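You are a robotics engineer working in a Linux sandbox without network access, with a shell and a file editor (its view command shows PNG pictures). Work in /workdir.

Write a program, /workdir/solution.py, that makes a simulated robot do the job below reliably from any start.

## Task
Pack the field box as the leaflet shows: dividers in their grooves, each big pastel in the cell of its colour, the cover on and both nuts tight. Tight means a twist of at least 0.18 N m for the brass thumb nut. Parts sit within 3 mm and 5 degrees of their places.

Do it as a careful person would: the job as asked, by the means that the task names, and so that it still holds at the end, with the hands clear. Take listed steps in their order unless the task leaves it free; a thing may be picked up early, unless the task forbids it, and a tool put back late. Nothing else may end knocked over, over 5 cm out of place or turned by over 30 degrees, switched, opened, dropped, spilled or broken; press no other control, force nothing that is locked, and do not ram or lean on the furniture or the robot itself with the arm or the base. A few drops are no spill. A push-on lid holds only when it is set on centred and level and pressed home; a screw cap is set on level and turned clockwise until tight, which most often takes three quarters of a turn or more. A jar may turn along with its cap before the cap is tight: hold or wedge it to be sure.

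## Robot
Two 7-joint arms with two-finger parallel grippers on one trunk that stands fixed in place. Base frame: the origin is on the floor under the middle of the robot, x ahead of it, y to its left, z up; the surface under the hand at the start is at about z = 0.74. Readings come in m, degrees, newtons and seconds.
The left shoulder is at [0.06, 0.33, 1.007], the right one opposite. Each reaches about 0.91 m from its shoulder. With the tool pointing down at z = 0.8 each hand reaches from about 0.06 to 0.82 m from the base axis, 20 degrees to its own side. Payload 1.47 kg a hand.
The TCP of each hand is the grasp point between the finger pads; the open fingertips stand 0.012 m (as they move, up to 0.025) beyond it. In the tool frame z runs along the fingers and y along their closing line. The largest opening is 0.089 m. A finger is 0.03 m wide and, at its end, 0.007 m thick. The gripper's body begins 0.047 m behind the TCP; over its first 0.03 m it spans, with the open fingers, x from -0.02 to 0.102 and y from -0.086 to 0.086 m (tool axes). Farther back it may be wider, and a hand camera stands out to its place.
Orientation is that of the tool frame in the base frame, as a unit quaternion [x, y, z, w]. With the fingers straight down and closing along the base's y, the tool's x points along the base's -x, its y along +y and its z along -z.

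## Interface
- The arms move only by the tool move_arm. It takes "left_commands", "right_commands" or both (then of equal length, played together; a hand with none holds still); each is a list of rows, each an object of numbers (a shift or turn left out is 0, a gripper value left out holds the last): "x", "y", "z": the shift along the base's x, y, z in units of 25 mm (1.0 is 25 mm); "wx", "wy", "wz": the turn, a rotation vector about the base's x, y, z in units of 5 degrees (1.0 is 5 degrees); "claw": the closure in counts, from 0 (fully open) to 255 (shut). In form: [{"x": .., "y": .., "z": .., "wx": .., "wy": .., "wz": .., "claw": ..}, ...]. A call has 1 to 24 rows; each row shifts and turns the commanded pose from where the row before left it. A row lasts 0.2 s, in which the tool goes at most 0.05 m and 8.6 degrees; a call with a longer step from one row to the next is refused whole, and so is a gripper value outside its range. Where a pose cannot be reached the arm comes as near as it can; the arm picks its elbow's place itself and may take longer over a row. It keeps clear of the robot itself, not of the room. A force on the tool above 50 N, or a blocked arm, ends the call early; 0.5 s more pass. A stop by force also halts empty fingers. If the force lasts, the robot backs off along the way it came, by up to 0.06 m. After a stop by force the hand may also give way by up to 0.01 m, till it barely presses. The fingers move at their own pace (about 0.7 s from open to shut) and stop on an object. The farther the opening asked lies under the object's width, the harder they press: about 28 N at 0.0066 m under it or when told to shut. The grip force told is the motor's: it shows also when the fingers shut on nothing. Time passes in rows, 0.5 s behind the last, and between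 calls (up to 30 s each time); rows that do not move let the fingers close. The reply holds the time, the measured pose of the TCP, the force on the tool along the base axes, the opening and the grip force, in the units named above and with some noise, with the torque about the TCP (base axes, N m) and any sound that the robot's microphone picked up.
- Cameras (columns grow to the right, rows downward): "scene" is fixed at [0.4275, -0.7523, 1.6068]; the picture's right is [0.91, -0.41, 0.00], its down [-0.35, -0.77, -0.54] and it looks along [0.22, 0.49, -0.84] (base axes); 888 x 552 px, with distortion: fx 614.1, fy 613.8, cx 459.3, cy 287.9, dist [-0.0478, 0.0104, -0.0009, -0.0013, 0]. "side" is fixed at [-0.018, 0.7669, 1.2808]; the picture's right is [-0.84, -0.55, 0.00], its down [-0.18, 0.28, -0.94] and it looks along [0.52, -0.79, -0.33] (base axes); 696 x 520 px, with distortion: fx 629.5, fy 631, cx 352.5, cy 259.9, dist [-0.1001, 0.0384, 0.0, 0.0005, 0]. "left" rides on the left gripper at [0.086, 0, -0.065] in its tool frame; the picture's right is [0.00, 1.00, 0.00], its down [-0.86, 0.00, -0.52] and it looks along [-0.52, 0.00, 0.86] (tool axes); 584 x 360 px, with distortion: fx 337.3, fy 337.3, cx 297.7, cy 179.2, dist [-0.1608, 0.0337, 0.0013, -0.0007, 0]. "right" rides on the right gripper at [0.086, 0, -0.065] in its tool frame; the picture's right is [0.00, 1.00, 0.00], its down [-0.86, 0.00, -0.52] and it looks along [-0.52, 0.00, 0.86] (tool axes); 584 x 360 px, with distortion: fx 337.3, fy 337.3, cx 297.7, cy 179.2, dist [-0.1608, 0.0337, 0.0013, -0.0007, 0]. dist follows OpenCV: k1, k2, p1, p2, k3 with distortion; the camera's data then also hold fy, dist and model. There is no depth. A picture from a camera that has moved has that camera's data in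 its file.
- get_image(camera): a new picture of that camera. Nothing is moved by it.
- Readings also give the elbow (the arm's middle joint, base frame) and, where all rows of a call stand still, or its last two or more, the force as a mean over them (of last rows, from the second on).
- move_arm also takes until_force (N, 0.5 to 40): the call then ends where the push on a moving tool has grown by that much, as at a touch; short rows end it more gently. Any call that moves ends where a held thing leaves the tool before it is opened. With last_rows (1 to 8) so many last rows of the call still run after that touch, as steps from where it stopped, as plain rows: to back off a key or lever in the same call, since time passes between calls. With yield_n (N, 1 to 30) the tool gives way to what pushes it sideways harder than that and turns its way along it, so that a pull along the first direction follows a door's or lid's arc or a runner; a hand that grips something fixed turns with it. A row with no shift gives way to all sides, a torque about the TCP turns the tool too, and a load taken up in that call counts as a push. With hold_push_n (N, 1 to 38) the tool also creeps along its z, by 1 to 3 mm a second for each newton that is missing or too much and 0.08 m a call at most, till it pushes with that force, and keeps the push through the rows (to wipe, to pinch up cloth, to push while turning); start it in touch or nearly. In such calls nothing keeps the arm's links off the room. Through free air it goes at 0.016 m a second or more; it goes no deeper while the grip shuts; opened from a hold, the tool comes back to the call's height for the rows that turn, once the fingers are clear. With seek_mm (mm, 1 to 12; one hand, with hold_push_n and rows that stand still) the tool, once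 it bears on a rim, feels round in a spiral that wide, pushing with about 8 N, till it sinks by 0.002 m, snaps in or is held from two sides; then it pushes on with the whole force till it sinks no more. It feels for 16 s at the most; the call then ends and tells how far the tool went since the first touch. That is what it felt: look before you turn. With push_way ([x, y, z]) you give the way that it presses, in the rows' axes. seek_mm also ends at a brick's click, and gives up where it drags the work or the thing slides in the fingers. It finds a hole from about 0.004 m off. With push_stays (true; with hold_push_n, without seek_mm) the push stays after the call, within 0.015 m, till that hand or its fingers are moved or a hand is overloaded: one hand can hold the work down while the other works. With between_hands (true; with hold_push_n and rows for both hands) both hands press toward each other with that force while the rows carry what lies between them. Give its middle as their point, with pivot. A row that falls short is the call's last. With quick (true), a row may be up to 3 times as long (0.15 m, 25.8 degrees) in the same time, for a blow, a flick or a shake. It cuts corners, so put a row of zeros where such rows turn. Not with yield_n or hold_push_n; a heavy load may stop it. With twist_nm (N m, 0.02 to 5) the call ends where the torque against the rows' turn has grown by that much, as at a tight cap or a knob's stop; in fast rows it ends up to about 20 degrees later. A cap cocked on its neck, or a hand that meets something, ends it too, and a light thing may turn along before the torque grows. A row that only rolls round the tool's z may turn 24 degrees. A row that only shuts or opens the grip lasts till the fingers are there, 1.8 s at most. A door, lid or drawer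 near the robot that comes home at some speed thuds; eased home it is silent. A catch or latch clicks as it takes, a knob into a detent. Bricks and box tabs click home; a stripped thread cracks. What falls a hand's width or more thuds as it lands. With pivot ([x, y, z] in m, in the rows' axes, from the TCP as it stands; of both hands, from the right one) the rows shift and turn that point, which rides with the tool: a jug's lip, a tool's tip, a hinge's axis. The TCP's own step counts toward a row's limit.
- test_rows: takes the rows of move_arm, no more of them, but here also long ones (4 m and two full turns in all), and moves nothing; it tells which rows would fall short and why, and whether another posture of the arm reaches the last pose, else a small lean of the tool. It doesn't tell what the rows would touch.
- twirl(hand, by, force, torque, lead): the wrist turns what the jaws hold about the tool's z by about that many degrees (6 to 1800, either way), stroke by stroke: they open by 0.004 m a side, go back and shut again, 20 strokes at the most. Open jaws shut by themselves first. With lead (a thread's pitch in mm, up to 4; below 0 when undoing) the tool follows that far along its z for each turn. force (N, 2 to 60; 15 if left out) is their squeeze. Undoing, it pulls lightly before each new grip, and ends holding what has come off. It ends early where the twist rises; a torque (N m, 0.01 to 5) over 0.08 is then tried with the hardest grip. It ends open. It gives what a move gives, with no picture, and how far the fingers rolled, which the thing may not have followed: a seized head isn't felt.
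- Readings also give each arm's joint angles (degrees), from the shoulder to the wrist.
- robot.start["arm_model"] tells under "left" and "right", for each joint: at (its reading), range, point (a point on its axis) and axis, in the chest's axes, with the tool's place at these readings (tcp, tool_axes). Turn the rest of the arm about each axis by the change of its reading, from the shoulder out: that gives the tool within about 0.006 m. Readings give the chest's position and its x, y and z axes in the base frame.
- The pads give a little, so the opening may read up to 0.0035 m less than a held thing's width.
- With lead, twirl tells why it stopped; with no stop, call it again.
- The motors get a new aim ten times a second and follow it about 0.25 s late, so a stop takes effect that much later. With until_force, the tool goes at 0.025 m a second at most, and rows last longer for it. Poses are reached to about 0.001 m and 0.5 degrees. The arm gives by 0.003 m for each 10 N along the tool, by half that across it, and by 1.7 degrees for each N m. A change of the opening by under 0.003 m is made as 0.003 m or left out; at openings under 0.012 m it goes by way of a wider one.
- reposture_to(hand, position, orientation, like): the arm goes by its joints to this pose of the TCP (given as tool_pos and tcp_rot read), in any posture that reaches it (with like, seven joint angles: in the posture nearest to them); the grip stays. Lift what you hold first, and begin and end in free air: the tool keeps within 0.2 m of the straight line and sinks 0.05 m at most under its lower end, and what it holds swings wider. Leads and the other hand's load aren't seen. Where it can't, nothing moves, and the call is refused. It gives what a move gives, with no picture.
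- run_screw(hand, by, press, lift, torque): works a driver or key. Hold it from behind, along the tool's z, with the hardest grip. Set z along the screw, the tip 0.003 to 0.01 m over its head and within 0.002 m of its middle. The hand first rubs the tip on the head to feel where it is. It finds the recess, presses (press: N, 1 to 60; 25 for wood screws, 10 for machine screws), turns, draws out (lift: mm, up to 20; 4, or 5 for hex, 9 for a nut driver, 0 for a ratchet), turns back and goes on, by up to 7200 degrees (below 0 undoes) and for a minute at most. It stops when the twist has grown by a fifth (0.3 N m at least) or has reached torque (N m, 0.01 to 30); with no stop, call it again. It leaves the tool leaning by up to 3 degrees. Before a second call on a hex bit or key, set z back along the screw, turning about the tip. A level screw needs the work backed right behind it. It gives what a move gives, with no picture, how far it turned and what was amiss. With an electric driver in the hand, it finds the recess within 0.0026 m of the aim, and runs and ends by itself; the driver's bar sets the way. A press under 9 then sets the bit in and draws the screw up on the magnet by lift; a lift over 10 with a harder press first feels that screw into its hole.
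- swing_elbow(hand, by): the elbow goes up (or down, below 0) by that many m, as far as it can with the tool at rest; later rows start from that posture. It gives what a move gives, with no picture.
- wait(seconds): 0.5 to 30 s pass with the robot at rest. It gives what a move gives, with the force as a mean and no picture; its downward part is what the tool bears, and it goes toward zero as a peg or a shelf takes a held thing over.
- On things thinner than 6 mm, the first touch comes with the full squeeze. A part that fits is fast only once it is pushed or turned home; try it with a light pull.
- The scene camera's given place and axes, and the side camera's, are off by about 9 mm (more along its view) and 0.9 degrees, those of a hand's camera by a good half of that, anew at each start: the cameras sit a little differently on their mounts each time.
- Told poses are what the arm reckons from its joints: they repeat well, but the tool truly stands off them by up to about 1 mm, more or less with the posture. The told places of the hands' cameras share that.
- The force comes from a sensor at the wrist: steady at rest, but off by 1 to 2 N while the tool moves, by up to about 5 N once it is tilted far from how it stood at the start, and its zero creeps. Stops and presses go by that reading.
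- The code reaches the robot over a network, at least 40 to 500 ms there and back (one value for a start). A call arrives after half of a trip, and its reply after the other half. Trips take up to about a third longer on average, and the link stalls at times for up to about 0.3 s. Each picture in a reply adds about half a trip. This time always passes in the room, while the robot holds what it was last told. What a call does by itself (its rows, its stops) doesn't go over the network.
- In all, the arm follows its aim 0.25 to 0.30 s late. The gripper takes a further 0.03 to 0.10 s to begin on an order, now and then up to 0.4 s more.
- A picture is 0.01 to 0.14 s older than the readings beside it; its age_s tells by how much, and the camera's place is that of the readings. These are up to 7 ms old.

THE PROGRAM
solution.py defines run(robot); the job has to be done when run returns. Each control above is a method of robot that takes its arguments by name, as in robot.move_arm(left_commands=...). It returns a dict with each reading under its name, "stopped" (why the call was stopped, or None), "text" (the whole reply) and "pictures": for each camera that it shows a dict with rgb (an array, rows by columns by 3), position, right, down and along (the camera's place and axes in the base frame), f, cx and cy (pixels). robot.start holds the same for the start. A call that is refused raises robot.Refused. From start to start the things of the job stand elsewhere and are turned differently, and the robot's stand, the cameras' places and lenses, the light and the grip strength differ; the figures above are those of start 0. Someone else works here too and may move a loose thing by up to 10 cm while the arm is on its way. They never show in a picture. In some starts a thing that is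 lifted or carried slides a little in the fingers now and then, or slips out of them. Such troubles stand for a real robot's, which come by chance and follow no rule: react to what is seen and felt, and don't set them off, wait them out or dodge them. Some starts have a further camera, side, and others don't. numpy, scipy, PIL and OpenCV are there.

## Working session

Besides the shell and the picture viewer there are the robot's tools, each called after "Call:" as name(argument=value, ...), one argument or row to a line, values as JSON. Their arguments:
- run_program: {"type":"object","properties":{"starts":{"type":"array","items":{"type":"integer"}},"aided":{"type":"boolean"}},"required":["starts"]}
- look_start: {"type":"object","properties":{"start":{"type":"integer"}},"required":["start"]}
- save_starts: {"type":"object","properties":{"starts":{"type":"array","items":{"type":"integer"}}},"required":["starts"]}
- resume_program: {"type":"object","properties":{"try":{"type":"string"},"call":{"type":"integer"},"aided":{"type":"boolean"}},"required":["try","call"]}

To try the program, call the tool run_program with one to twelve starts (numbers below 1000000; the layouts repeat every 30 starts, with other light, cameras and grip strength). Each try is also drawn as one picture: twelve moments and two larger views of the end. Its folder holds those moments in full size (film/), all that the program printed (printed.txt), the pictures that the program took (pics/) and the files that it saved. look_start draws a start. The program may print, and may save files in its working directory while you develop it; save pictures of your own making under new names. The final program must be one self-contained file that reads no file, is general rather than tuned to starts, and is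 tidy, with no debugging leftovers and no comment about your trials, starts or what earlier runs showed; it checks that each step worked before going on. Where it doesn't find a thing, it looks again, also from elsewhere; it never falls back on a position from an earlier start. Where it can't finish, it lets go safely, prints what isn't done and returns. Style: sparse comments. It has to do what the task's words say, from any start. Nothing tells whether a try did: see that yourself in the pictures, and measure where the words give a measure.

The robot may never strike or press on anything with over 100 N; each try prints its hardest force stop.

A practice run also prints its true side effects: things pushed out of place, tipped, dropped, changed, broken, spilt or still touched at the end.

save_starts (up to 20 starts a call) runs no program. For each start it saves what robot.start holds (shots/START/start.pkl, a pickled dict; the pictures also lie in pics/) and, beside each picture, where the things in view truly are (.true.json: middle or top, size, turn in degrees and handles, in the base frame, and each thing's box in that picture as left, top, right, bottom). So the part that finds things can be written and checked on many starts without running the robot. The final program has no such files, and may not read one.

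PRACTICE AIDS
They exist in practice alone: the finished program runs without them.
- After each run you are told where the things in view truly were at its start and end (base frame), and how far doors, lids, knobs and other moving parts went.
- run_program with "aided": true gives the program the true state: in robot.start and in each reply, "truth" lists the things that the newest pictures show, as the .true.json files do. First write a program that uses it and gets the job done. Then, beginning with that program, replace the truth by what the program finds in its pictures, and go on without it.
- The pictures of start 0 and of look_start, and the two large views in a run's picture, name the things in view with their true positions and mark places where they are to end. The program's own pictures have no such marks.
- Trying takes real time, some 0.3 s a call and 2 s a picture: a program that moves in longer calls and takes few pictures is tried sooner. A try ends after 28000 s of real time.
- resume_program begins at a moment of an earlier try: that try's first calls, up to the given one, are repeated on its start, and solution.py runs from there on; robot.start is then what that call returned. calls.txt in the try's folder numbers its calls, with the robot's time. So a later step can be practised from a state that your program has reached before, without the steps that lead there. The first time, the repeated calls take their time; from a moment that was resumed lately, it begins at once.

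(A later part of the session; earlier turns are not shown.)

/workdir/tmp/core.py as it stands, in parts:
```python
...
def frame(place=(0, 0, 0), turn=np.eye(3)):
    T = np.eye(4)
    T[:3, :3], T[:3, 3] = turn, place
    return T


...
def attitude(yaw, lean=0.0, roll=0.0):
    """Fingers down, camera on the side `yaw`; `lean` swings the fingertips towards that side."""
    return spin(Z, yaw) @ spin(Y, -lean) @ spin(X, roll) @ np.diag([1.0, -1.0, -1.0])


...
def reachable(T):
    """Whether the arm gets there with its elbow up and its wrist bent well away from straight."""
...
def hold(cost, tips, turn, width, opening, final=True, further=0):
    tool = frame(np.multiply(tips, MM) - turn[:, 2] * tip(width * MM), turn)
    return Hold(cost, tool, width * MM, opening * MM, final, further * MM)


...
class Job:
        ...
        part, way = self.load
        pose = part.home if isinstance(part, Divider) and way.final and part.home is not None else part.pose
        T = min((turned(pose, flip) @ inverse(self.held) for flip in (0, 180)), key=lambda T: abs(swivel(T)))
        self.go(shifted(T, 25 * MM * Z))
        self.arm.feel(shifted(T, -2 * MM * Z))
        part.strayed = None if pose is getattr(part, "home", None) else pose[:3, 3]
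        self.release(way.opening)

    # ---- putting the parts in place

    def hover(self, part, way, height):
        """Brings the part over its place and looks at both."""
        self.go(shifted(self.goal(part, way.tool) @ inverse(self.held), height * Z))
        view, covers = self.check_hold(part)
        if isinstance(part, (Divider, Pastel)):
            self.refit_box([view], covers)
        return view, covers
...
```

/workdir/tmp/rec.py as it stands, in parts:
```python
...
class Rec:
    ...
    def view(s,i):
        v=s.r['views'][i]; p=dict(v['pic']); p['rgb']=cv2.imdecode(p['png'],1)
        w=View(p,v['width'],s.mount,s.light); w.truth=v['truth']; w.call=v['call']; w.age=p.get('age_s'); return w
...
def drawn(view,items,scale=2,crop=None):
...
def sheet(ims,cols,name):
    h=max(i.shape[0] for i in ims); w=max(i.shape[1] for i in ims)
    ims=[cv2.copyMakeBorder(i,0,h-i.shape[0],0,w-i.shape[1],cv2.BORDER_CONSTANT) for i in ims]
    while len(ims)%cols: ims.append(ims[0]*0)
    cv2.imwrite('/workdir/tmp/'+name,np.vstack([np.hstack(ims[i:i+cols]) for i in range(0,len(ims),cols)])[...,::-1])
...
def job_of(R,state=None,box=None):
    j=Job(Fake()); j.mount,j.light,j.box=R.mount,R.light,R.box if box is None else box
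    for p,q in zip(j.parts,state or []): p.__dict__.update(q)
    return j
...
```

```bash
cd /workdir; for s in 0 5 10 19; do echo "--- $s"; grep -E "==|!!|in place|END|HEARD" runs/023_start$s/log.txt | awk '/== short/ && seen>8 {n++} /pastel/ {seen++} n<2 {print}' | cut -c1-150 | sed 's/ pastel//; s/  in place/ IN/; s/|-\?0.0 -\?0.0 /|/'; done
```

```text
--- 0
== long divider call 21 t=42 real=119
 IN long divider True [-0.2 0.0 -0.3|-0.2 0.1 0.2] 0.90  OFF(0.4 -0.5 -13.1 y0) ERR(-0.4 0.3 0.4 y0.3 tilt0)
== short divider call 93 t=176 real=348
 IN short divider True [0.2 0.4 -0.4|0.1 0.0 -0.0] 0.90  OFF(0.0 1.0 -13.5 y0) ERR(-0.2 -0.3 0.1 y0.1 tilt0)
== short divider call 130 t=235 real=450
  !! put_divider: it does not go in
== short divider call 355 t=525 real=934
 IN short divider True [1.0 -0.0 -0.3|0.0 0.1 -0.0] 0.91  OFF(1.0 0.0 -13.5 y0) ERR(-0.3 0.2 0.0 y0.0 tilt0)
== short divider call 389 t=580 real=1013
 IN short divider True [0.7 0.1 -0.1|-0.3 0.1 0.0] 0.89  OFF(1.0 0.0 -13.5 y0) ERR(-0.7 0.3 0.3 y0.0 tilt0)
== green call 421 t=634 real=1082
 IN green True [-1.1 -0.1 0.4|-0.9] 0.65  OFF(-1.0 0.0 0.0 y-1) ERR(-0.6 -0.3 -0.4 y0.2 tilt30)
== teal call 451 t=683 real=1138
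 IN teal True [1.5 -0.6 1.1|0.1] 0.55  OFF(2.0 0.0 1.0 y1) ERR(-1.1 -0.3 -0.6 y-0.6 tilt28)
== blue call 479 t=726 real=1184
 IN blue False [0.5 -2.4 0.7|-1.0] 0.56  OFF(0.0 -3.0 0.0 y-1) ERR(-0.0 0.2 0.1 y0.1 tilt27)
== blue call 507 t=771 real=1236
 IN blue True [0.3 0.5 0.2|-1.4] 0.59  OFF(0.0 0.0 0.0 y-1) ERR(-0.4 0.5 -0.5 y-0.4 tilt27)
== purple call 529 t=806 real=1285
 IN purple True [-0.2 -0.4 0.4|-0.5] 0.55  OFF(0.0 0.0 0.0 y0) ERR(-0.9 -0.2 -0.2 y-0.4 tilt0)
== yellow call 559 t=852 real=1342
 IN yellow False [-1.2 -4.9 1.2|0.0] 0.66  OFF(-0.5 -4.9 0.8 y0) ERR(-0.7 0.0 0.4 y0.1 tilt0)
== yellow call 587 t=896 real=1393
 IN yellow True [1.4 -0.2 1.0|0.6] 0.61  OFF(1.5 -0.2 0.7 y0) ERR(-0.1 0.0 0.2 y0.6 tilt0)
== orange call 612 t=934 real=1446
 IN orange False [2.0 1.2 0.5|3.6] 0.67  OFF(2.6 0.7 0.7 y3) ERR(-0.6 0.5 -0.2 y0.6 tilt0)
== orange call 640 t=980 real=1498
 IN orange True [0.9 -1.6 0.5|3.3] 0.62  OFF(1.8 -1.7 1.0 y4) ERR(-0.9 0.0 -0.5 y-0.6 tilt0)
== red call 662 t=1014 real=1545
 IN red False [-2.6 -0.6 0.7|1.0] 0.48  OFF(-3.4 -0.5 0.7 y1) ERR(0.8 -0.2 -0.0 y0.2 tilt0)
== red call 690 t=1056 real=1595
 IN red False [-1.8 -1.0 0.8|-0.6] 0.52  OFF(-0.9 -1.3 0.8 y0) ERR(-0.9 0.3 0.0 y-0.4 tilt0)
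== red call 712 t=1091 real=1644
 IN red True [-0.0 -0.3 0.4|-1.1] 0.54  OFF(1.0 -0.1 0.9 y-1) ERR(-1.0 -0.2 -0.5 y0.1 tilt0)
== brown call 734 t=1126 real=1695
  !! take: it has moved
== brown call 742 t=1139 real=1707
  !! take: it has moved
== brown call 750 t=1149 real=1716
  !! take: it has moved
== brown call 758 t=1159 real=1726
  !! take: it has moved
== brown call 766 t=1169 real=1736
  !! take: it has moved
== brown call 774 t=1179 real=1746
 IN brown False [-1.4 3.8 0.4|-0.2] 0.57  OFF(-1.0 2.0 0.6 y5) ERR(-0.5 1.8 -0.2 y-5.1 tilt0)
== brown call 804 t=1223 real=1806
  !! pinch: the fingers did not close on it
== brown call 810 t=1237 real=1824
 IN brown True [1.8 -0.5 -0.1|0.9] 0.58  OFF(1.0 0.3 0.7 y2) ERR(0.8 -0.8 -0.8 y-1.1 tilt0)
 IN green True [-1.2 0.1 0.5|-1.0] 0.57  OFF(-1.0 -1.0 0.0 y-1) ERR(-0.5 1.0 -0.2 y0.0 tilt30)
 IN teal True [1.9 -0.2 1.1|0.6] 0.62  OFF(3.0 -1.0 1.0 y1) ERR(-1.4 0.6 -0.6 y-0.3 tilt28)
 IN blue True [0.3 0.1 0.3|-1.3] 0.62  OFF(0.0 0.0 0.0 y-1) ERR(0.0 -0.0 -0.4 y-0.2 tilt27)
 IN purple True [0.2 -0.7 0.3|-0.1] 0.51  OFF(0.0 -1.0 0.0 y0) ERR(0.0 0.2 -0.4 y-0.1 tilt0)
 IN long divider True [-0.6 0.1 -0.2|0.6 -0.2 -0.0] 0.90  OFF(0.0 0.0 -13.5 y0) ERR(-0.5 -0.7 0.1 y0.0 tilt0)
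 IN short divider False [-0.1 0.4 -0.4|-7.0 0.0 0.0] 0.93  OFF(-1.0 0.0 -13.5 y0) ERR(0.6 -1.3 -0.1 y0.1 tilt0)
 IN short divider True [-0.3 0.4 -0.3|0.5 0.0 0.1] 0.86  OFF(0.0 0.0 -13.5 y0) ERR(-0.6 0.4 0.0 y0.1 tilt0)
 IN short divider True [-0.3 0.6 -0.1|-0.4 0.1 0.0] 0.86  OFF(0.0 0.0 -13.5 y0) ERR(-0.5 0.3 0.2 y0.0 tilt0)
 IN yellow True [1.4 -0.1 0.9|0.4] 0.53  OFF(1.4 0.4 1.0 y0) ERR(0.0 -0.5 -0.2 y0.5 tilt0)
 IN orange True [0.9 -1.3 -0.0|3.7] 0.69  OFF(1.3 -1.6 1.0 y4) ERR(-0.5 0.3 -1.0 y-0.2 tilt0)
 IN red True [-0.1 -0.4 0.5|-1.3] 0.51  OFF(1.3 -0.6 1.0 y-1) ERR(-1.3 0.2 -0.5 y-0.2 tilt0)
 IN brown True [1.7 -0.0 0.2|1.9] 0.55  OFF(1.2 0.4 1.0 y2) ERR(0.5 -0.4 -0.8 y-0.0 tilt0)
== short divider call 851 t=1304 real=1918
  !! choose: the fingers have no room round it
--- 5
== long divider call 21 t=44 real=120
 IN long divider True [0.5 -0.2 -0.5|-0.2 -0.1 -0.0] 0.92  OFF(0.1 -0.6 -12.9 y0) ERR(0.2 1.1 -0.2 y0.1 tilt0)
== short divider call 75 t=166 real=306
 IN short divider True [0.9 0.5 -0.8|0.3 0.0 0.0] 0.92  OFF(1.0 1.0 -13.5 y0) ERR(-0.2 1.0 -0.5 y0.2 tilt0)
== short divider call 113 t=233 real=416
 IN short divider True [-0.9 0.4 -0.7|0.1 0.0 0.0] 0.93  OFF(0.0 1.0 -13.5 y0) ERR(-0.9 1.0 -0.4 y0.2 tilt0)
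== short divider call 155 t=302 real=536
 IN short divider True [0.8 0.3 -0.8|-0.3 0.0 0.0] 0.93  OFF(1.0 1.0 -13.5 y0) ERR(-0.1 0.9 -0.5 y0.2 tilt0)
== green call 197 t=370 real=640
== green call 214 t=403 real=675
 IN green True [-0.1 -0.4 0.1|0.8] 0.69  OFF(0.0 -1.0 0.0 y1) ERR(-0.4 1.4 -0.6 y-0.0 tilt0)
== teal call 243 t=454 real=738
 IN teal False [3.6 5.2 0.5|-2.9] 0.57  OFF(5.0 6.0 1.0 y-3) ERR(-1.3 0.8 -1.0 y0.3 tilt28)
== teal call 273 t=503 real=805
 IN teal True [0.3 1.3 0.1|-2.6] 0.56  OFF(1.0 2.0 0.0 y-2) ERR(-0.6 0.8 -0.6 y-0.3 tilt0)
== blue call 298 t=545 real=871
 IN blue False [-1.0 1.3 0.0|4.3] 0.61  OFF(-1.0 1.0 0.0 y4) ERR(0.2 1.7 -0.6 y0.5 tilt0)
== blue call 326 t=593 real=934
 IN blue False [-0.3 0.5 -0.1|4.1] 0.63  OFF(1.0 1.0 0.0 y4) ERR(-1.2 1.0 -0.8 y0.3 tilt0)
== blue call 348 t=630 real=995
 IN blue False [-1.0 0.4 -0.0|3.7] 0.63  OFF(-1.0 0.0 0.0 y4) ERR(0.1 1.8 -0.7 y-0.0 tilt0)
== blue call 379 t=680 real=1074
 IN blue True [-0.7 1.5 0.0|3.1] 0.60  OFF(0.0 2.0 0.0 y3) ERR(-0.5 1.1 -0.8 y0.4 tilt0)
== purple call 401 t=718 real=1123
 IN purple False [0.1 -2.3 0.1|3.2] 0.56  OFF(1.0 -2.0 1.0 y3) ERR(-0.5 1.3 -1.6 y0.5 tilt27)
== purple call 431 t=766 real=1173
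  !! pinch: the fingers did not close on it
== purple call 451 t=798 real=1217
  !! move: it slipped out of the fingers
== purple call 467 t=832 real=1253
  !! move: it slipped out of the fingers
== purple call 489 t=875 real=1308
  !! pinch: the fingers did not close on it
== purple call 505 t=912 real=1359
  !! pinch: the fingers did not close on it
== yellow call 522 t=950 real=1403
 IN yellow True [0.8 -0.2 0.3|-2.8] 0.64  OFF(0.2 -1.1 0.7 y-3) ERR(0.6 0.9 -0.4 y0.5 tilt0)
== orange call 551 t=999 real=1463
 IN orange False [2.7 0.3 -0.3|1.5] 0.62  OFF(2.2 -1.3 0.7 y2) ERR(0.6 1.6 -1.0 y-0.2 tilt0)
== orange call 579 t=1048 real=1527
 IN orange True [0.3 -0.1 -0.2|2.3] 0.60  OFF(0.2 -1.2 0.7 y3) ERR(0.0 1.0 -0.9 y-0.4 tilt0)
== red call 601 t=1085 real=1577
 IN red False [2.4 1.7 0.0|3.7] 0.58  OFF(4.0 0.6 0.6 y4) ERR(-1.6 1.1 -0.6 y-0.1 tilt29)
== red call 629 t=1131 real=1632
  !! pinch: the fingers did not close on it
== red call 649 t=1161 real=1683
 IN red True [1.6 0.9 -0.4|3.0] 0.62  OFF(2.9 0.5 0.5 y4) ERR(-1.4 0.3 -0.9 y-0.7 tilt29)
== brown call 681 t=1219 real=1772
 IN brown True [1.1 -0.1 -0.4|0.6] 0.58  OFF(-0.0 -1.4 1.7 y1) ERR(1.1 1.2 -2.1 y-0.2 tilt28)
== purple call 709 t=1265 real=1837
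 IN purple False [-1.1 2.4 0.1|-0.3] 0.50  OFF(-1.0 3.0 0.0 y0) ERR(-0.1 1.0 -0.4 y-0.1 tilt0)
== purple call 744 t=1329 real=1935
 IN purple True [0.1 -0.1 0.2|0.1] 0.54  OFF(1.0 0.0 0.0 y0) ERR(-1.1 1.1 -0.4 y0.3 tilt0)
 IN green True [-0.2 -0.6 0.4|0.6] 0.70  OFF(0.0 -1.0 0.0 y1) ERR(-0.7 1.7 -0.3 y-0.2 tilt0)
 IN teal True [0.6 1.3 0.2|-2.4] 0.60  OFF(1.0 1.0 0.0 y-2) ERR(-0.8 1.6 -0.5 y-0.2 tilt0)
 IN blue True [-0.8 1.4 0.1|3.7] 0.62  OFF(-1.0 2.0 0.0 y3) ERR(-0.0 0.8 -0.6 y0.9 tilt0)
 IN purple True [-0.3 -0.3 -0.1|0.2] 0.51  OFF(1.0 0.0 0.0 y0) ERR(-1.4 1.1 -0.9 y0.4 tilt0)
 IN long divider True [-0.2 0.4 -1.8|0.3 -0.7 -0.1] 0.86  OFF(0.0 0.0 -13.5 y0) ERR(-0.8 1.1 -1.5 y0.1 tilt0)
 IN short divider False [-0.5 0.4 -0.7|-6.5 -0.0 0.0] 0.90  OFF(0.0 1.0 -13.5 y0) ERR(-1.0 -0.8 -0.4 y0.2 tilt0)
 IN short divider True [-0.5 -0.3 -0.6|0.9 0.1 0.0] 0.86  OFF(0.0 0.0 -13.5 y0) ERR(-0.8 1.1 -0.3 y0.3 tilt0)
 IN short divider True [-0.1 0.5 -0.6|0.4 0.1 -0.0] 0.93  OFF(0.0 1.0 -13.5 y0) ERR(-0.3 0.8 -0.3 y0.2 tilt0)
 IN yellow True [-0.5 -0.2 0.4|-2.8] 0.52  OFF(0.4 -1.1 0.5 y-3) ERR(-0.9 0.9 -0.1 y0.4 tilt0)
 IN orange True [0.0 -0.1 -0.6|2.8] 0.66  OFF(0.3 -1.1 0.5 y2) ERR(-0.3 1.0 -1.1 y1.0 tilt0)
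 IN red True [1.5 1.1 -0.0|2.9] 0.63  OFF(3.1 -0.1 0.5 y3) ERR(-1.7 1.1 -0.5 y0.1 tilt29)
 IN brown True [1.0 0.3 0.3|1.2] 0.60  OFF(-0.0 -1.1 1.5 y1) ERR(1.0 1.3 -1.2 y0.4 tilt28)
== short divider call 774 t=1379 real=2008
  !! choose: the fingers have no room round it
--- 10
== long divider call 21 t=45 real=119
  !! move: it slipped out of the fingers
== long divider call 36 t=106 real=186
 IN long divider True [0.2 -0.1 -0.2|0.3 0.1 0.2] 0.89  OFF(-0.3 -1.1 -13.0 y0) ERR(0.3 1.3 0.3 y0.4 tilt0)
== short divider call 98 t=243 real=435
 IN short divider True [0.7 -0.0 -0.6|-0.1 0.1 -0.1] 0.91  OFF(0.0 0.0 -13.5 y0) ERR(0.8 1.0 -0.5 y0.1 tilt0)
== short divider call 156 t=333 real=581
 IN short divider True [0.8 0.1 -0.4|0.0 0.1 -0.1] 0.90  OFF(1.0 0.0 -13.5 y0) ERR(0.0 1.0 -0.3 y0.1 tilt0)
== short divider call 192 t=396 real=671
 IN short divider True [0.9 -0.1 -0.2|0.3 0.2 0.3] 0.89  OFF(1.0 0.0 -13.5 y0) ERR(0.1 0.9 -0.0 y0.5 tilt0)
== green call 233 t=463 real=767
 IN green True [0.1 -0.9 0.6|-2.7] 0.62  OFF(1.0 0.0 0.0 y-3) ERR(-1.1 0.3 -0.1 y0.5 tilt0)
== teal call 261 t=510 real=831
 IN teal True [-1.7 0.9 0.3|2.0] 0.57  OFF(-3.0 1.0 0.0 y2) ERR(1.4 1.2 -0.3 y0.2 tilt0)
== blue call 289 t=557 real=886
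 IN blue True [0.6 -0.1 0.3|2.1] 0.57  OFF(1.0 0.0 0.0 y1) ERR(-0.1 1.2 -0.6 y1.4 tilt0)
== purple call 317 t=604 real=948
 IN purple True [0.8 -1.0 0.5|2.6] 0.57  OFF(2.0 -1.0 1.0 y2) ERR(-1.0 0.9 -1.1 y0.7 tilt27)
== yellow call 347 t=652 real=1013
 IN yellow True [-0.4 0.1 0.4|-2.8] 0.56  OFF(-0.0 0.1 1.9 y-3) ERR(-0.3 -0.0 -1.5 y0.2 tilt29)
== orange call 377 t=703 real=1076
== orange call 394 t=738 real=1109
  !! take: it has moved
== orange call 403 t=751 real=1121
  !! take: it has moved
== orange call 411 t=764 real=1133
 IN orange True [0.2 0.7 -0.1|0.7] 0.62  OFF(-1.0 0.7 0.9 y0) ERR(1.3 0.0 -1.0 y0.7 tilt0)
== red call 439 t=810 real=1188
 IN red False [-2.4 1.0 0.3|3.9] 0.56  OFF(-2.0 0.5 0.7 y4) ERR(-0.4 0.5 -0.4 y-0.2 tilt0)
== red call 467 t=856 real=1242
 IN red False [-2.4 -1.4 0.1|1.7] 0.57  OFF(-1.2 -2.0 0.7 y2) ERR(-1.1 0.7 -0.6 y-0.3 tilt0)
== red call 489 t=894 real=1294
 IN red True [-0.5 -0.4 -0.2|1.7] 0.54  OFF(-0.1 -0.8 0.6 y2) ERR(-0.5 0.4 -0.8 y-0.1 tilt0)
== brown call 511 t=934 real=1350
  !! take: it has moved
== brown call 519 t=947 real=1361
  !! take: it has moved
== brown call 527 t=957 real=1371
  !! take: it has moved
== brown call 535 t=968 real=1380
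  !! take: it has moved
== brown call 543 t=978 real=1388
  !! take: it has moved
== brown call 551 t=989 real=1398
 IN brown False [-0.5 3.3 -0.9|-0.0] 0.62  OFF(-0.1 2.3 0.8 y0) ERR(-0.4 0.9 -1.7 y0.1 tilt0)
== brown call 579 t=1032 real=1454
 IN brown True [-0.8 -0.3 -0.9|-0.0] 0.58  OFF(-0.2 -0.9 0.7 y0) ERR(-0.6 0.6 -1.6 y0.1 tilt0)
 IN green True [0.1 -0.7 0.3|-2.6] 0.71  OFF(-0.0 -1.0 0.0 y-3) ERR(-0.1 1.1 -0.7 y0.6 tilt0)
 IN teal False [-2.6 0.9 0.3|1.9] 0.60  OFF(-4.0 1.0 0.0 y2) ERR(1.3 0.7 -0.7 y0.0 tilt0)
 IN blue True [0.7 -0.2 0.2|1.4] 0.67  OFF(1.0 0.0 0.0 y1) ERR(-0.3 0.6 -0.7 y0.6 tilt0)
 IN purple True [0.5 -0.9 0.0|2.5] 0.52  OFF(2.0 -1.0 1.0 y2) ERR(-1.4 1.0 -1.9 y0.7 tilt27)
 IN long divider True [0.7 -0.1 -0.3|0.5 0.4 0.2] 0.90  OFF(0.0 0.0 -13.5 y0) ERR(-0.1 1.3 -0.2 y0.4 tilt0)
 IN short divider True [-0.4 -0.3 -0.7|-0.1 0.1 -0.0] 0.90  OFF(-1.0 0.0 -13.5 y0) ERR(0.4 0.4 -0.6 y0.1 tilt0)
 IN short divider True [-0.3 0.3 -0.4|0.3 0.1 0.0] 0.89  OFF(0.0 0.0 -13.5 y0) ERR(-0.4 1.1 -0.3 y0.2 tilt0)
 IN short divider True [0.8 0.2 -0.3|-0.2 0.2 -0.0] 0.85  OFF(1.0 0.0 -13.5 y0) ERR(-0.2 0.9 -0.3 y0.1 tilt0)
 IN yellow True [-0.0 0.5 -0.1|-3.5] 0.63  OFF(0.3 -0.7 2.0 y-3) ERR(-0.3 1.2 -2.1 y-0.3 tilt29)
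 IN orange True [0.2 1.0 -0.2|0.5] 0.61  OFF(-0.9 0.3 1.0 y0) ERR(1.1 0.7 -1.2 y0.7 tilt0)
 IN red True [-0.5 -0.1 0.0|1.4] 0.59  OFF(0.0 -0.7 1.0 y2) ERR(-0.5 0.6 -0.9 y-0.5 tilt0)
 IN brown True [-0.8 -0.1 0.0|0.4] 0.64  OFF(-0.1 -0.7 1.0 y0) ERR(-0.7 0.6 -0.9 y0.6 tilt0)
== teal call 609 t=1082 real=1518
 IN teal True [-0.9 0.8 0.2|2.6] 0.54  OFF(-1.0 1.0 0.0 y3) ERR(-0.1 0.7 -0.7 y-0.3 tilt0)
 IN green True [0.2 -0.6 0.1|-2.7] 0.71  OFF(-0.0 -1.0 0.0 y-3) ERR(-0.0 1.4 -0.8 y0.4 tilt0)
 IN teal True [-0.7 0.7 -0.1|2.2] 0.66  OFF(-1.0 1.0 0.0 y3) ERR(0.2 0.6 -1.0 y-0.6 tilt0)
 IN blue True [0.7 -0.3 -0.2|1.4] 0.68  OFF(1.0 0.0 0.0 y1) ERR(-0.3 0.7 -1.1 y0.6 tilt0)
 IN purple True [0.5 -1.1 -0.4|2.7] 0.52  OFF(2.0 -1.0 1.0 y2) ERR(-1.3 0.9 -2.2 y0.9 tilt27)
 IN long divider True [-0.5 0.1 -0.6|0.5 -0.1 0.1] 0.91  OFF(0.0 0.0 -13.5 y0) ERR(-0.3 0.4 -0.5 y0.2 tilt0)
 IN short divider False [-0.1 0.3 -0.9|-6.4 0.0 0.0] 0.90  OFF(-1.0 1.0 -13.5 y0) ERR(0.8 -1.2 -0.7 y0.2 tilt0)
 IN short divider True [-0.5 0.4 -0.8|0.3 0.1 0.0] 0.88  OFF(-1.0 1.0 -13.5 y0) ERR(0.4 0.3 -0.7 y0.2 tilt0)
 IN short divider True [0.3 0.0 -0.9|-0.1 0.2 -0.0] 0.86  OFF(1.0 0.0 -13.5 y0) ERR(-0.7 0.9 -0.7 y0.1 tilt0)
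 IN yellow True [-0.0 0.6 -0.1|-3.9] 0.56  OFF(0.2 -0.8 2.0 y-3) ERR(-0.2 1.3 -2.1 y-0.7 tilt29)
 IN orange True [0.3 0.9 -0.3|0.5] 0.64  OFF(-0.9 0.2 1.0 y1) ERR(1.2 0.7 -1.3 y-0.4 tilt0)
 IN red True [-0.5 -0.1 -0.1|1.2] 0.59  OFF(-0.0 -0.8 1.0 y2) ERR(-0.5 0.7 -1.1 y-0.6 tilt0)
 IN brown True [-0.6 -0.2 0.0|0.3] 0.61  OFF(-0.2 -0.8 1.0 y0) ERR(-0.4 0.6 -1.0 y0.5 tilt0)
== short divider call 639 t=1132 real=1586
  !! choose: the fingers have no room round it
--- 19
== long divider call 21 t=39 real=108
 IN long divider True [-0.6 -0.1 -0.6|0.2 0.1 0.0] 0.90  OFF(0.1 0.1 -13.0 y0) ERR(-0.1 -0.8 -0.0 y0.1 tilt0)
== short divider call 64 t=135 real=248
 IN short divider True [0.1 -0.2 -0.2|0.9 -0.0 0.0] 0.88  OFF(0.0 0.0 -13.5 y0) ERR(-0.1 -0.2 0.0 y0.0 tilt0)
== short divider call 122 t=209 real=372
 IN short divider True [1.1 0.2 -0.4|0.4 0.0 0.0] 0.91  OFF(1.0 0.0 -13.5 y0) ERR(0.3 0.1 -0.3 y0.0 tilt0)
== short divider call 159 t=261 real=464
 IN short divider True [0.9 -0.3 -0.7|-0.1] 0.91  OFF(1.0 0.0 -13.5 y0) ERR(-0.3 -0.7 -0.4 y-0.1 tilt0)
== green call 199 t=316 real=552
  !! take: it has moved
== green call 207 t=327 real=562
 IN green True [0.5 -1.5 0.3|-1.1] 0.63  OFF(1.0 -1.0 0.0 y-2) ERR(-0.8 -0.7 -0.4 y0.8 tilt179)
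== teal call 235 t=365 real=606
 IN teal True [-0.9 -0.5 1.2|0.4] 0.57  OFF(0.0 0.0 1.0 y1) ERR(-1.0 -0.9 -0.7 y-0.7 tilt28)
== blue call 263 t=404 real=655
 IN blue True [0.4 -1.9 0.1|3.1] 0.59  OFF(1.0 -2.0 0.0 y3) ERR(-1.0 -0.3 -0.7 y-0.1 tilt0)
== purple call 291 t=443 real=706
 IN purple False [0.5 -3.5 -0.3|1.6] 0.57  OFF(1.0 -3.0 1.0 y1) ERR(-1.2 -0.5 -2.1 y0.4 tilt27)
== purple call 319 t=481 real=756
  !! move: it slipped out of the fingers
== purple call 331 t=502 real=786
 IN purple False [0.3 4.0 0.3|0.7] 0.57  OFF(0.0 4.0 0.0 y0) ERR(-0.3 -0.3 -0.7 y0.4 tilt0)
== purple call 364 t=553 real=853
 IN purple True [0.0 -0.0 0.3|2.4] 0.55  OFF(0.0 0.0 0.0 y2) ERR(-0.6 -0.2 -0.4 y0.2 tilt0)
== yellow call 386 t=585 real=893
 IN yellow False [0.3 7.5 0.6|-0.9] 0.55  OFF(0.2 8.2 1.5 y-1) ERR(0.2 -0.7 -0.9 y-0.1 tilt29)
== yellow call 414 t=626 real=947
 IN yellow True [0.9 1.3 0.4|0.6] 0.59  OFF(0.5 2.4 1.6 y0) ERR(0.4 -1.1 -1.2 y0.5 tilt29)
== orange call 439 t=660 real=997
 IN orange True [0.9 -0.4 -0.3|2.0] 0.60  OFF(0.7 0.4 0.7 y2) ERR(0.2 -0.8 -0.9 y-0.0 tilt0)
== red call 467 t=700 real=1047
 IN red True [0.9 0.0 -0.5|-0.6] 0.59  OFF(1.5 0.9 0.3 y0) ERR(-0.6 -0.8 -0.8 y-0.7 tilt29)
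== brown call 495 t=738 real=1086
 IN brown False [2.5 -5.5 0.7|-4.0] 0.60  OFF(2.5 -5.0 1.9 y-4) ERR(-0.0 -0.5 -1.1 y0.1 tilt28)
== brown call 525 t=778 real=1129
  !! pinch: the fingers did not close on it
== brown call 531 t=790 real=1145
  !! pinch: the fingers did not close on it
== brown call 548 t=822 real=1179
 IN brown True [0.0 -0.6 -0.8|-1.4] 0.59  OFF(-0.3 0.1 0.7 y-1) ERR(0.3 -0.7 -1.5 y-0.5 tilt0)
 IN green True [0.7 -2.0 0.5|-1.8] 0.59  OFF(1.0 -2.0 0.0 y-2) ERR(-1.1 -0.1 -0.1 y0.2 tilt179)
 IN teal True [-0.0 -0.6 1.2|0.7] 0.57  OFF(-1.0 0.0 1.0 y1) ERR(0.1 -0.7 -0.5 y-0.3 tilt28)
 IN blue True [0.5 -2.1 0.3|2.8] 0.59  OFF(0.0 -2.0 0.0 y3) ERR(-0.4 -0.2 -0.3 y-0.2 tilt0)
 IN purple True [-0.0 0.3 0.4|2.2] 0.53  OFF(0.0 1.0 0.0 y2) ERR(-0.9 -0.9 -0.3 y0.2 tilt0)
 IN long divider True [-0.0 -0.2 -1.2|0.5 -0.5 -0.1] 0.94  OFF(0.0 1.0 -13.5 y0) ERR(-0.7 -1.0 -0.9 y-0.1 tilt0)
 IN short divider False [0.4 -0.2 -0.5|-6.7 -0.1 -0.0] 0.91  OFF(-1.0 0.0 -13.5 y0) ERR(0.5 -1.8 -0.1 y-0.0 tilt0)
 IN short divider True [0.0 0.4 -0.3|0.4 0.0 -0.0] 0.89  OFF(-1.0 1.0 -13.5 y0) ERR(0.2 -0.6 0.0 y-0.0 tilt0)
 IN short divider True [-0.1 0.1 -0.2|0.3 0.1 -0.0] 0.93  OFF(-1.0 0.0 -13.5 y0) ERR(0.0 0.1 0.2 y-0.0 tilt0)
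 IN yellow True [-1.0 1.9 0.8|-0.1] 0.62  OFF(0.7 2.1 1.7 y0) ERR(-1.7 -0.2 -0.9 y-0.2 tilt29)
 IN orange True [0.4 -0.3 -0.7|1.5] 0.67  OFF(0.8 0.1 0.7 y2) ERR(-0.4 -0.4 -1.4 y-0.6 tilt0)
 IN red True [1.7 0.1 -0.5|0.2] 0.64  OFF(1.9 1.1 0.7 y0) ERR(-0.2 -1.0 -1.2 y0.2 tilt29)
 IN brown True [0.5 -0.4 0.3|-0.9] 0.57  OFF(-0.1 0.1 0.7 y-1) ERR(0.6 -0.5 -0.5 y0.0 tilt0)
== short divider call 588 t=880 real=1249
  !! choose: the fingers have no room round it
```

```bash
cd /workdir; awk '/call 130 /,/call 389/' runs/023_start0/log.txt | cut -c1-140 | grep -v "^    [0-9]* r grip" | awk 'NR<42 || NR>78'
```

```text
== short divider call 130 t=235 real=450
  located short divider (568.1 -459.7 775.2 y90.0 p0.0 t0.0)  ERR(0.1 0.3 -0.3 y-0.0 tilt0)
  chose 0.00 [568.1 -485.7 786.2|0.0 0.0 -90.0] rel [26.0 0.0 11.0|0.0 0.0 0.0] (0.004, 0.02, True, 0.0) [ -5  27  -2  97 -13  54  89]
    145 r feel [761.9 -289.8 820.9|0.1 0.2 -0.0] e [ 1.   0.1 18.2] [-0.   0.1 -0.1] F [-0.4, -0.1, 1.3] w 4.1 TOUCH 
   squared [-0.0 -0.0 -0.1|-0.0 0.1 -0.0]
   held [4.0 0.1 0.0|0.0 -0.0 0.0] 0.67  ERR(3.6 0.1 -0.9 y-0.1 tilt0)
    152 steered [ 0.1  0.1  0.1 -0.2] 822.8
    153 r feel [752.4 -200.1 820.2|0.0 0.3 -0.1] e [-0.4  0.1  2.4] [0.  0.1 0. ] F [0.1, 0.1, 1.5] w 4.1 TOUCH 
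    158 steered [ 0.1  0.3  0.1 -0.1] 822.9
    159 r feel [751.5 -200.2 819.9|0.0 0.3 -0.1] e [-0.9  0.   2.1] [0.  0.1 0. ] F [-0.1, 0.2, 1.4] w 4.1 TOUCH 
    162 steered [0.2 0.  0.2 0. ] 822.0
    163 r feel [752.6 -200.1 820.2|0.0 0.3 -0.1] e [-0.4 -0.4  2.4] [-0.   0.1 -0.1] F [-0.4, -0.2, 1.2] w 4.1 TOUCH 
    176 steered [-0.   0.  -0.  -0.3] 822.7
    177 r feel [752.8 -200.5 820.0|0.0 0.3 -0.1] e [-0.4  0.1  2.2] [0.  0.1 0. ] F [-0.3, 0.4, 1.2] w 4.1 TOUCH 
    183 r feel [761.4 -290.3 820.8|0.0 0.2 -0.1] e [ 1.4  0.  18. ] [0. 0. 0.] F [-0.1, 0.3, 0.5] w 4.1 TOUCH 
   squared [-0.0 -0.0 -0.0|0.0 0.0 -0.0]
   held [-0.2 0.1 0.0|0.0 -0.0 -0.0] 0.64  ERR(3.9 0.5 -1.6 y-0.1 tilt0)
    192 steered [-0.3  0.2 -0.3 -0.2] 822.8
    193 r feel [751.0 -200.3 820.0|0.0 0.3 -0.1] e [-0.7 -0.4  2.2] [0.  0.1 0. ] F [-0.6, 0.4, 1.2] w 4.1 TOUCH 
    198 steered [0.1 0.2 0.1 0.1] 822.1
    199 r feel [754.0 -199.9 819.9|0.0 0.3 -0.1] e [ 0.  -0.4  2.1] [-0.   0.1 -0.1] F [-0.4, 0.6, 1.0] w 4.1 TOUCH 
    210 steered [-0.1  0.2 -0.1 -0.2] 823.3
    211 r feel [751.8 -200.4 820.1|-0.0 0.3 0.3] e [-0.7  0.2  2.3] [0.  0.2 0.5] F [-0.8, 0.4, 1.0] w 4.1 TOUCH 
    224 steered [ 0.6 -1.   0.6 -0.3] 822.4
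    225 r feel [752.1 -199.8 819.8|-0.0 0.3 0.5] e [-0.8  0.1  2. ] [-0.   0.2  0.1] F [-0.7, 0.0, 1.1] w 4.1 TOUCH 
    231 r feel [762.0 -290.1 820.6|0.0 0.0 0.1] e [ 1.4  0.1 17.8] [ 0.1 -0.3  0. ] F [-0.7, -0.1, 0.5] w 4.1 TOUCH 
   squared [0.0 0.0 0.3|-0.0 0.2 -0.0]
   held [-4.5 0.0 0.0|0.0 -0.0 -0.0] 0.64  ERR(-0.9 0.1 -0.9 y0.1 tilt0)
    237 steered [ 0.2 -0.2  0.2 -0.2] 822.3
    238 r feel [759.3 -200.3 820.4|0.0 -0.2 0.1] e [0.4 0.  2.8] [0. 0. 0.] F [-0.5, -0.1, 0.7] w 4.1 TOUCH 
    246 steered [-0.1  0.1 -0.1  0.1] 822.7
    247 r feel [756.1 -199.9 819.7|0.0 -0.1 0.1] e [0.2 0.2 2.1] [0. 0. 0.] F [1.1, 0.1, 1.3] w 4.1 TOUCH 
    260 steered [ 0.3 -1.1  0.3 -1.1] 822.7
    261 r feel [758.2 -200.0 819.7|-0.5 0.1 0.1] e [-0.2  0.   2.1] [-0.   0.1 -0. ] F [-0.6, 0.5, 0.3] w 4.1 TOUCH 
    266 steered [-0. -0. -0. -0.] 822.6
    267 r feel [757.5 -200.9 820.6|0.0 -0.1 0.1] e [-0.3 -0.2  3. ] [-0.   0.1  0. ] F [-0.2, 0.0, 1.3] w 4.1 TOUCH 
    273 r feel [761.7 -289.7 820.8|-0.1 -0.2 0.3] e [ 1.7  0.6 18.2] [0. 0. 0.] F [-0.3, 0.0, 1.3] w 4.1 TOUCH 
   squared [-0.0 0.0 -0.1|-0.0 0.2 0.0]
   held [3.7 0.0 0.0|0.0 -0.0 -0.0] 0.74  ERR(2.8 0.7 -1.4 y-0.4 tilt0)
    289 steered [-0.5 -0.3 -0.6  0.2] 822.5
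    290 r feel [751.2 -200.0 820.1|0.1 -0.1 0.3] e [-0.4 -0.6  2.4] [-0.   0.1  0. ] F [-0.2, 0.0, 1.1] w 4.1 TOUCH 
```

```bash
cd /workdir; awk '/call 401 /,/call 522/' runs/023_start5/log.txt | cut -c1-170
```

```text
== purple pastel call 401 t=718 real=1123
  located purple pastel (668.6 -425.7 760.2 y0.2 p0.0 t0.0)  ERR(0.6 1.3 -0.8 y0.2 tilt0)
  chose 0.00 [666.8 -425.7 784.0|0.1 -18.0 0.2] rel [-1.8 0.0 23.8|0.0 -18.0 0.0] (0.0225, 0.034, True, 0.0) [ -2  24   0 108   0  36  -3]
    411 r grip 0.0 -> 22.0 F [0.4, -0.2, -0.5] z 784.0
   held [0.0 -0.0 -0.0|0.0 0.0 -0.0] 0.56  ERR(0.2 0.9 -0.8 y0.3 tilt0)
    418 r feel [765.1 -263.5 802.0|0.1 -17.8 0.8] e [ 0.1 -0.1  1.7] [-0.1  0.1  0.4] F [0.5, -0.1, -0.1] w 22.0 TOUCH 
    419 r grip 25.5 -> 24.3 F [0.5, -0.1, -0.6] z 802.0
      421 STOP stopped in row 1 (right hand): the held thing left the tool; the commanded pose is now the measured one
    423 r grip 12.5 -> 13.3 F [0.5, -0.2, -0.7] z 806.5
    425 r grip 25.0 -> 25.1 F [0.6, 0.4, -0.8] z 806.5
  in place purple pastel False [0.1 -2.3 0.1|-0.0 0.0 3.2] 0.56  OFF(1.0 -2.0 1.0 y3) ERR(-0.5 1.3 -1.6 y0.5 tilt27)
== purple pastel call 431 t=766 real=1173
    434 r feel [767.7 -262.2 812.7|0.3 -28.0 0.1] e [ 0.  0. 14.] [0. 0. 0.] F [0.6, -0.1, -0.1] w 24.7 TOUCH 
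    435 r grip 12.5 -> 12.9 F [0.7, 0.0, -0.9] z 812.7
    436 r grip 24.5 -> 24.7 F [0.6, 0.0, -0.8] z 812.8
    437 r feel [767.8 -262.1 812.7|0.3 -27.9 0.1] e [ 0.1  0.1 14. ] [-0.   0.1  0. ] F [0.4, -0.2, -0.3] w 24.7 TOUCH 
    438 r grip 12.5 -> 12.9 F [0.7, 0.1, -0.8] z 812.7
    439 r grip 24.5 -> 24.7 F [0.7, 0.1, -0.8] z 812.9
    440 r feel [767.6 -262.3 812.4|0.3 -27.9 0.1] e [ 0.  -0.1 13.7] [0. 0. 0.] F [0.5, -0.2, -0.1] w 24.3 TOUCH 
    441 r grip 12.5 -> 12.5 F [0.6, 0.0, -0.9] z 812.4
    442 r grip 24.5 -> 24.3 F [0.6, 0.0, -0.7] z 812.6
    443 r feel [767.7 -262.4 812.3|0.3 -27.8 0.1] e [ 0.  -0.1 13.6] [-0.   0.1  0. ] F [0.3, -0.3, -0.6] w 24.3 TOUCH 
    444 r grip 12.5 -> 12.5 F [0.6, 0.0, -0.9] z 812.4
    445 r grip 24.5 -> 24.3 F [0.5, 0.1, -0.8] z 812.7
    446 r feel [766.9 -262.3 812.5|0.3 -27.8 0.1] e [ 0.1 -0.2 13.8] [-0.   0.1  0. ] F [0.5, -0.2, -0.7] w 24.3 TOUCH 
    447 r grip 12.5 -> 12.5 F [0.6, 0.1, -0.8] z 812.7
    448 r grip 24.5 -> 24.3 F [0.6, 0.1, -0.8] z 812.7
    449 r grip 0.0 -> 0.0 F [0.6, 0.0, -0.8] z 812.7
    450 r grip 24.3 -> 23.9 F [0.6, 0.1, -0.9] z 812.7
  !! pinch: the fingers did not close on it
== purple pastel call 451 t=798 real=1217
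   sight purple pastel strayed 3 views to 74 r 0.17 (768.3 -265.4 768.3 y3.0 p0.0 t0.0)  OFF(1.0 -2.0 1.0 y3) ERR(0.3 1.6 -1.7 y0.0 tilt27) cpu 5
   sight purple pastel strayed 2 views to 76 r 0.03 (768.5 -265.6 768.3 y3.4 p-0.0 t0.0)  OFF(1.0 -2.0 1.0 y3) ERR(0.5 1.4 -1.7 y0.4 tilt27) cpu 1
  located purple pastel (768.5 -265.6 768.3 y3.4 p-0.0 t0.0)  OFF(1.0 -2.0 1.0 y3) ERR(0.5 1.4 -1.7 y0.4 tilt27)
    464 r feel [768.9 -263.6 801.4|-0.1 -28.0 0.2] e [ 0.4 -0.3  2.7] [0. 0. 0.] F [0.5, 0.1, -0.3] w 24.3 TOUCH 
    465 r grip 0.0 -> 17.5 F [1.0, -0.3, 1.5] z 802.7
      466 STOP stopped in row 3 (right hand): the held thing left the tool; the commanded pose is now the measured one
  !! move: it slipped out of the fingers
== purple pastel call 467 t=832 real=1253
   sight purple pastel strayed 3 views to 79 r 0.17 (768.2 -258.3 768.3 y2.2 p0.0 t0.0)  OFF(1.0 6.0 0.0 y2) ERR(0.2 0.7 -0.7 y0.2 tilt0) cpu 6
   sight purple pastel strayed 2 views to 81 r 0.03 (768.8 -258.3 768.3 y2.1 p-0.0 t0.0)  OFF(1.0 6.0 0.0 y2) ERR(0.8 0.7 -0.7 y0.1 tilt0) cpu 1
  located purple pastel (768.8 -258.3 768.3 y2.1 p-0.0 t0.0)  OFF(1.0 6.0 0.0 y2) ERR(0.8 0.7 -0.7 y0.1 tilt0)
    480 r feel [769.2 -263.3 804.0|0.3 -27.8 0.6] e [ 0.9 -0.2  5.3] [0.1 0.  0. ] F [0.3, 0.0, -0.3] w 24.3 TOUCH 
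    481 r grip 12.5 -> 12.9 F [0.4, 0.1, 2.6] z 805.2
    482 r grip 24.5 -> 24.7 F [0.4, 0.1, -0.7] z 803.9
    483 r feel [768.8 -263.7 801.7|0.0 -27.9 0.1] e [ 0.3 -0.4  3. ] [0. 0. 0.] F [0.5, 0.1, -0.6] w 24.3 TOUCH 
    484 r grip 0.0 -> 19.4 F [0.4, -0.2, -0.5] z 801.8
      488 STOP stopped in row 2 (right hand): the held thing left the tool; the commanded pose is now the measured one
  !! move: it slipped out of the fingers
== purple pastel call 489 t=875 real=1308
   sight purple pastel strayed 3 views to 84 r 0.17 (762.8 -260.2 768.3 y13.6 p-0.0 t0.0)  OFF(-4.0 4.0 1.0 y14) ERR(-0.2 0.8 -1.7 y-0.4 tilt29) cpu 6
   sight purple pastel strayed 2 views to 86 r 0.03 (762.0 -260.8 769.5 y12.6 p2.6 t2.6)  OFF(-4.0 4.0 1.0 y14) ERR(-1.0 0.2 -0.5 y-1.4 tilt29) cpu 2
  located purple pastel (762.0 -260.8 769.5 y12.6 p2.6 t2.6)  OFF(-4.0 4.0 1.0 y14) ERR(-1.0 0.2 -0.5 y-1.4 tilt29)
    502 r feel [765.5 -263.6 801.8|-0.2 -22.0 0.0] e [ 0.4 -0.5  3.5] [-0.1 -0.  -0. ] F [0.7, -0.2, -0.1] w 24.3 TOUCH 
    503 r grip 0.0 -> 0.0 F [0.7, 0.1, 4.9] z 807.4
    504 r grip 24.3 -> 23.9 F [0.5, 0.2, -0.5] z 807.5
  !! pinch: the fingers did not close on it
    505 r move [764.9 -262.9 844.2|-0.1 -21.9 0.0] e [-1.7  0.1 -5.6] [ 0.   0.5 -0. ] F [0.7, 0.2, -0.7] w 23.9  [ 5 40  0 88 -5 30  9]
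== purple pastel call 505 t=912 real=1359
   sight purple pastel strayed 3 views to 89 r 0.17 (765.2 -266.2 768.3 y8.6 p0.0 t0.0)  OFF(-2.0 -2.0 0.0 y8) ERR(0.2 0.8 -0.7 y0.6 tilt0) cpu 6
   sight purple pastel strayed 2 views to 91 r 0.03 (764.5 -266.3 768.3 y8.1 p0.0 t0.0)  OFF(-2.0 -2.0 0.0 y8) ERR(-0.5 0.7 -0.7 y0.1 tilt0) cpu 2
  located purple pastel (764.5 -266.3 768.3 y8.1 p0.0 t0.0)  OFF(-2.0 -2.0 0.0 y8) ERR(-0.5 0.7 -0.7 y0.1 tilt0)
    519 r feel [766.9 -263.3 802.3|-0.3 -22.4 0.4] e [ 0.3 -0.1  4. ] [0. 0. 0.] F [0.5, 0.4, -0.3] w 24.3 TOUCH 
    520 r grip 0.0 -> 0.0 F [0.6, 0.1, 4.1] z 807.0
    521 r grip 24.3 -> 23.9 F [0.7, 0.3, -0.3] z 806.7
  !! pinch: the fingers did not close on it
    522 r move [766.8 -263.5 845.5|-0.2 -22.1 0.4] e [-1.1 -0.2 -4.3] [0.1 0.4 0. ] F [0.6, 0.3, -0.4] w 23.9  [ 5 40  0 87 -5 30  9]
== yellow pastel call 522 t=950 real=1403
```

```bash
cd /workdir/tmp; cat x_drop.py; cat > v2.py <<'E'
from rec import *
for y in (-.134,-.178,-.222,-.266):
    for sh in (0,-8,-16):
        print(y,sh,[l for l in (0,1,2,3,4,6,8) if reachable(frame((.767,y,.7685))@hold(0,(sh,0,6),attitude(0,l),19,24).tool)][:1],end=' | ')
    print()
ims=[]
R=Rec('023_start0')
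ev=[e for e in R.events if e['kind']=='held' and 'short' in e['name']][:5]
d=job_of(R).shorts[0]
for e in ev[1:5]:
    v=R.view(e['view']); ims.append(drawn(v,[(d.marks,e['T'],(255,0,0))],2,(200,0,400,360)))
sheet(ims,4,'v1.png')
E
python3 v2.py
```

```text
def work(s):
    s.prepare()
    parts = s.long + s.shorts; OPTS['drop'] = {}
    n = RNG.choice([0, 1, 1, 2])
    s.pack(s.long[:n], s.put_divider); s.pack(s.shorts[:max(n - 1, 0)], s.put_divider)
    OPTS['drop'] = dict(Divider=1)
    for part in parts[n:]:
        try: s.advance(part, s.put_divider)
        except Trouble:
            with contextlib.suppress(Trouble): s.recover(part)
        if part.pose is not None or part.strayed is None: continue
        centre = np.r_[part.strayed[:2], s.box[2, 3] + BOARD]; th = {}
        for yaw, aside in ((0, -0.08), (0, 0.08), (-70, 0)):
            s.look(centre, 0.27, yaw, 15, aside)
            th.update({tuple(np.round(t['centre'], 2)): t for t in s.robot.truth if part.name in t['name'] and 'yaw' in t})
        mid = lambda T: apply(T, -.0125 * Z)
        known = [mid(p.pose) for p in parts if p.pose is not None and p.name == part.name]
        th = [t for t in th.values() if all(np.linalg.norm(t['centre'] - k) > .008 for k in known)]
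        if not th: LOG('lost'); break
        t = min(th, key=lambda t: np.linalg.norm(t['centre'] - centre)); LOG('  truly', t, 'dropped at', part.strayed)
        T = rolled(frame(np.add(t['centre'], .0125 * Z), spin(Z, t['yaw'])), t['tilt'])
        e = dict(kind='drop', name=part.name, part=s.parts.index(part), truth=t, view=len(REC['views']) - 1, centre=centre, box=s.box, state=state(s), T=T)
        part.pose = T
        s.stereo(T); REC['events'].append(e)
        if within(s.box, BATTENS, T[:3, 3], .02) or any(np.linalg.norm(mid(p.pose) - t['centre']) < .05 for p in parts if p is not part and p.pose is not None): break
Job.work = work
-0.134 0 [4] | -0.134 -8 [2] | -0.134 -16 [1] | 
-0.178 0 [2] | -0.178 -8 [0] | -0.178 -16 [0] | 
-0.222 0 [0] | -0.222 -8 [0] | -0.222 -16 [0] | 
-0.266 0 [0] | -0.266 -8 [0] | -0.266 -16 [0] | 
```

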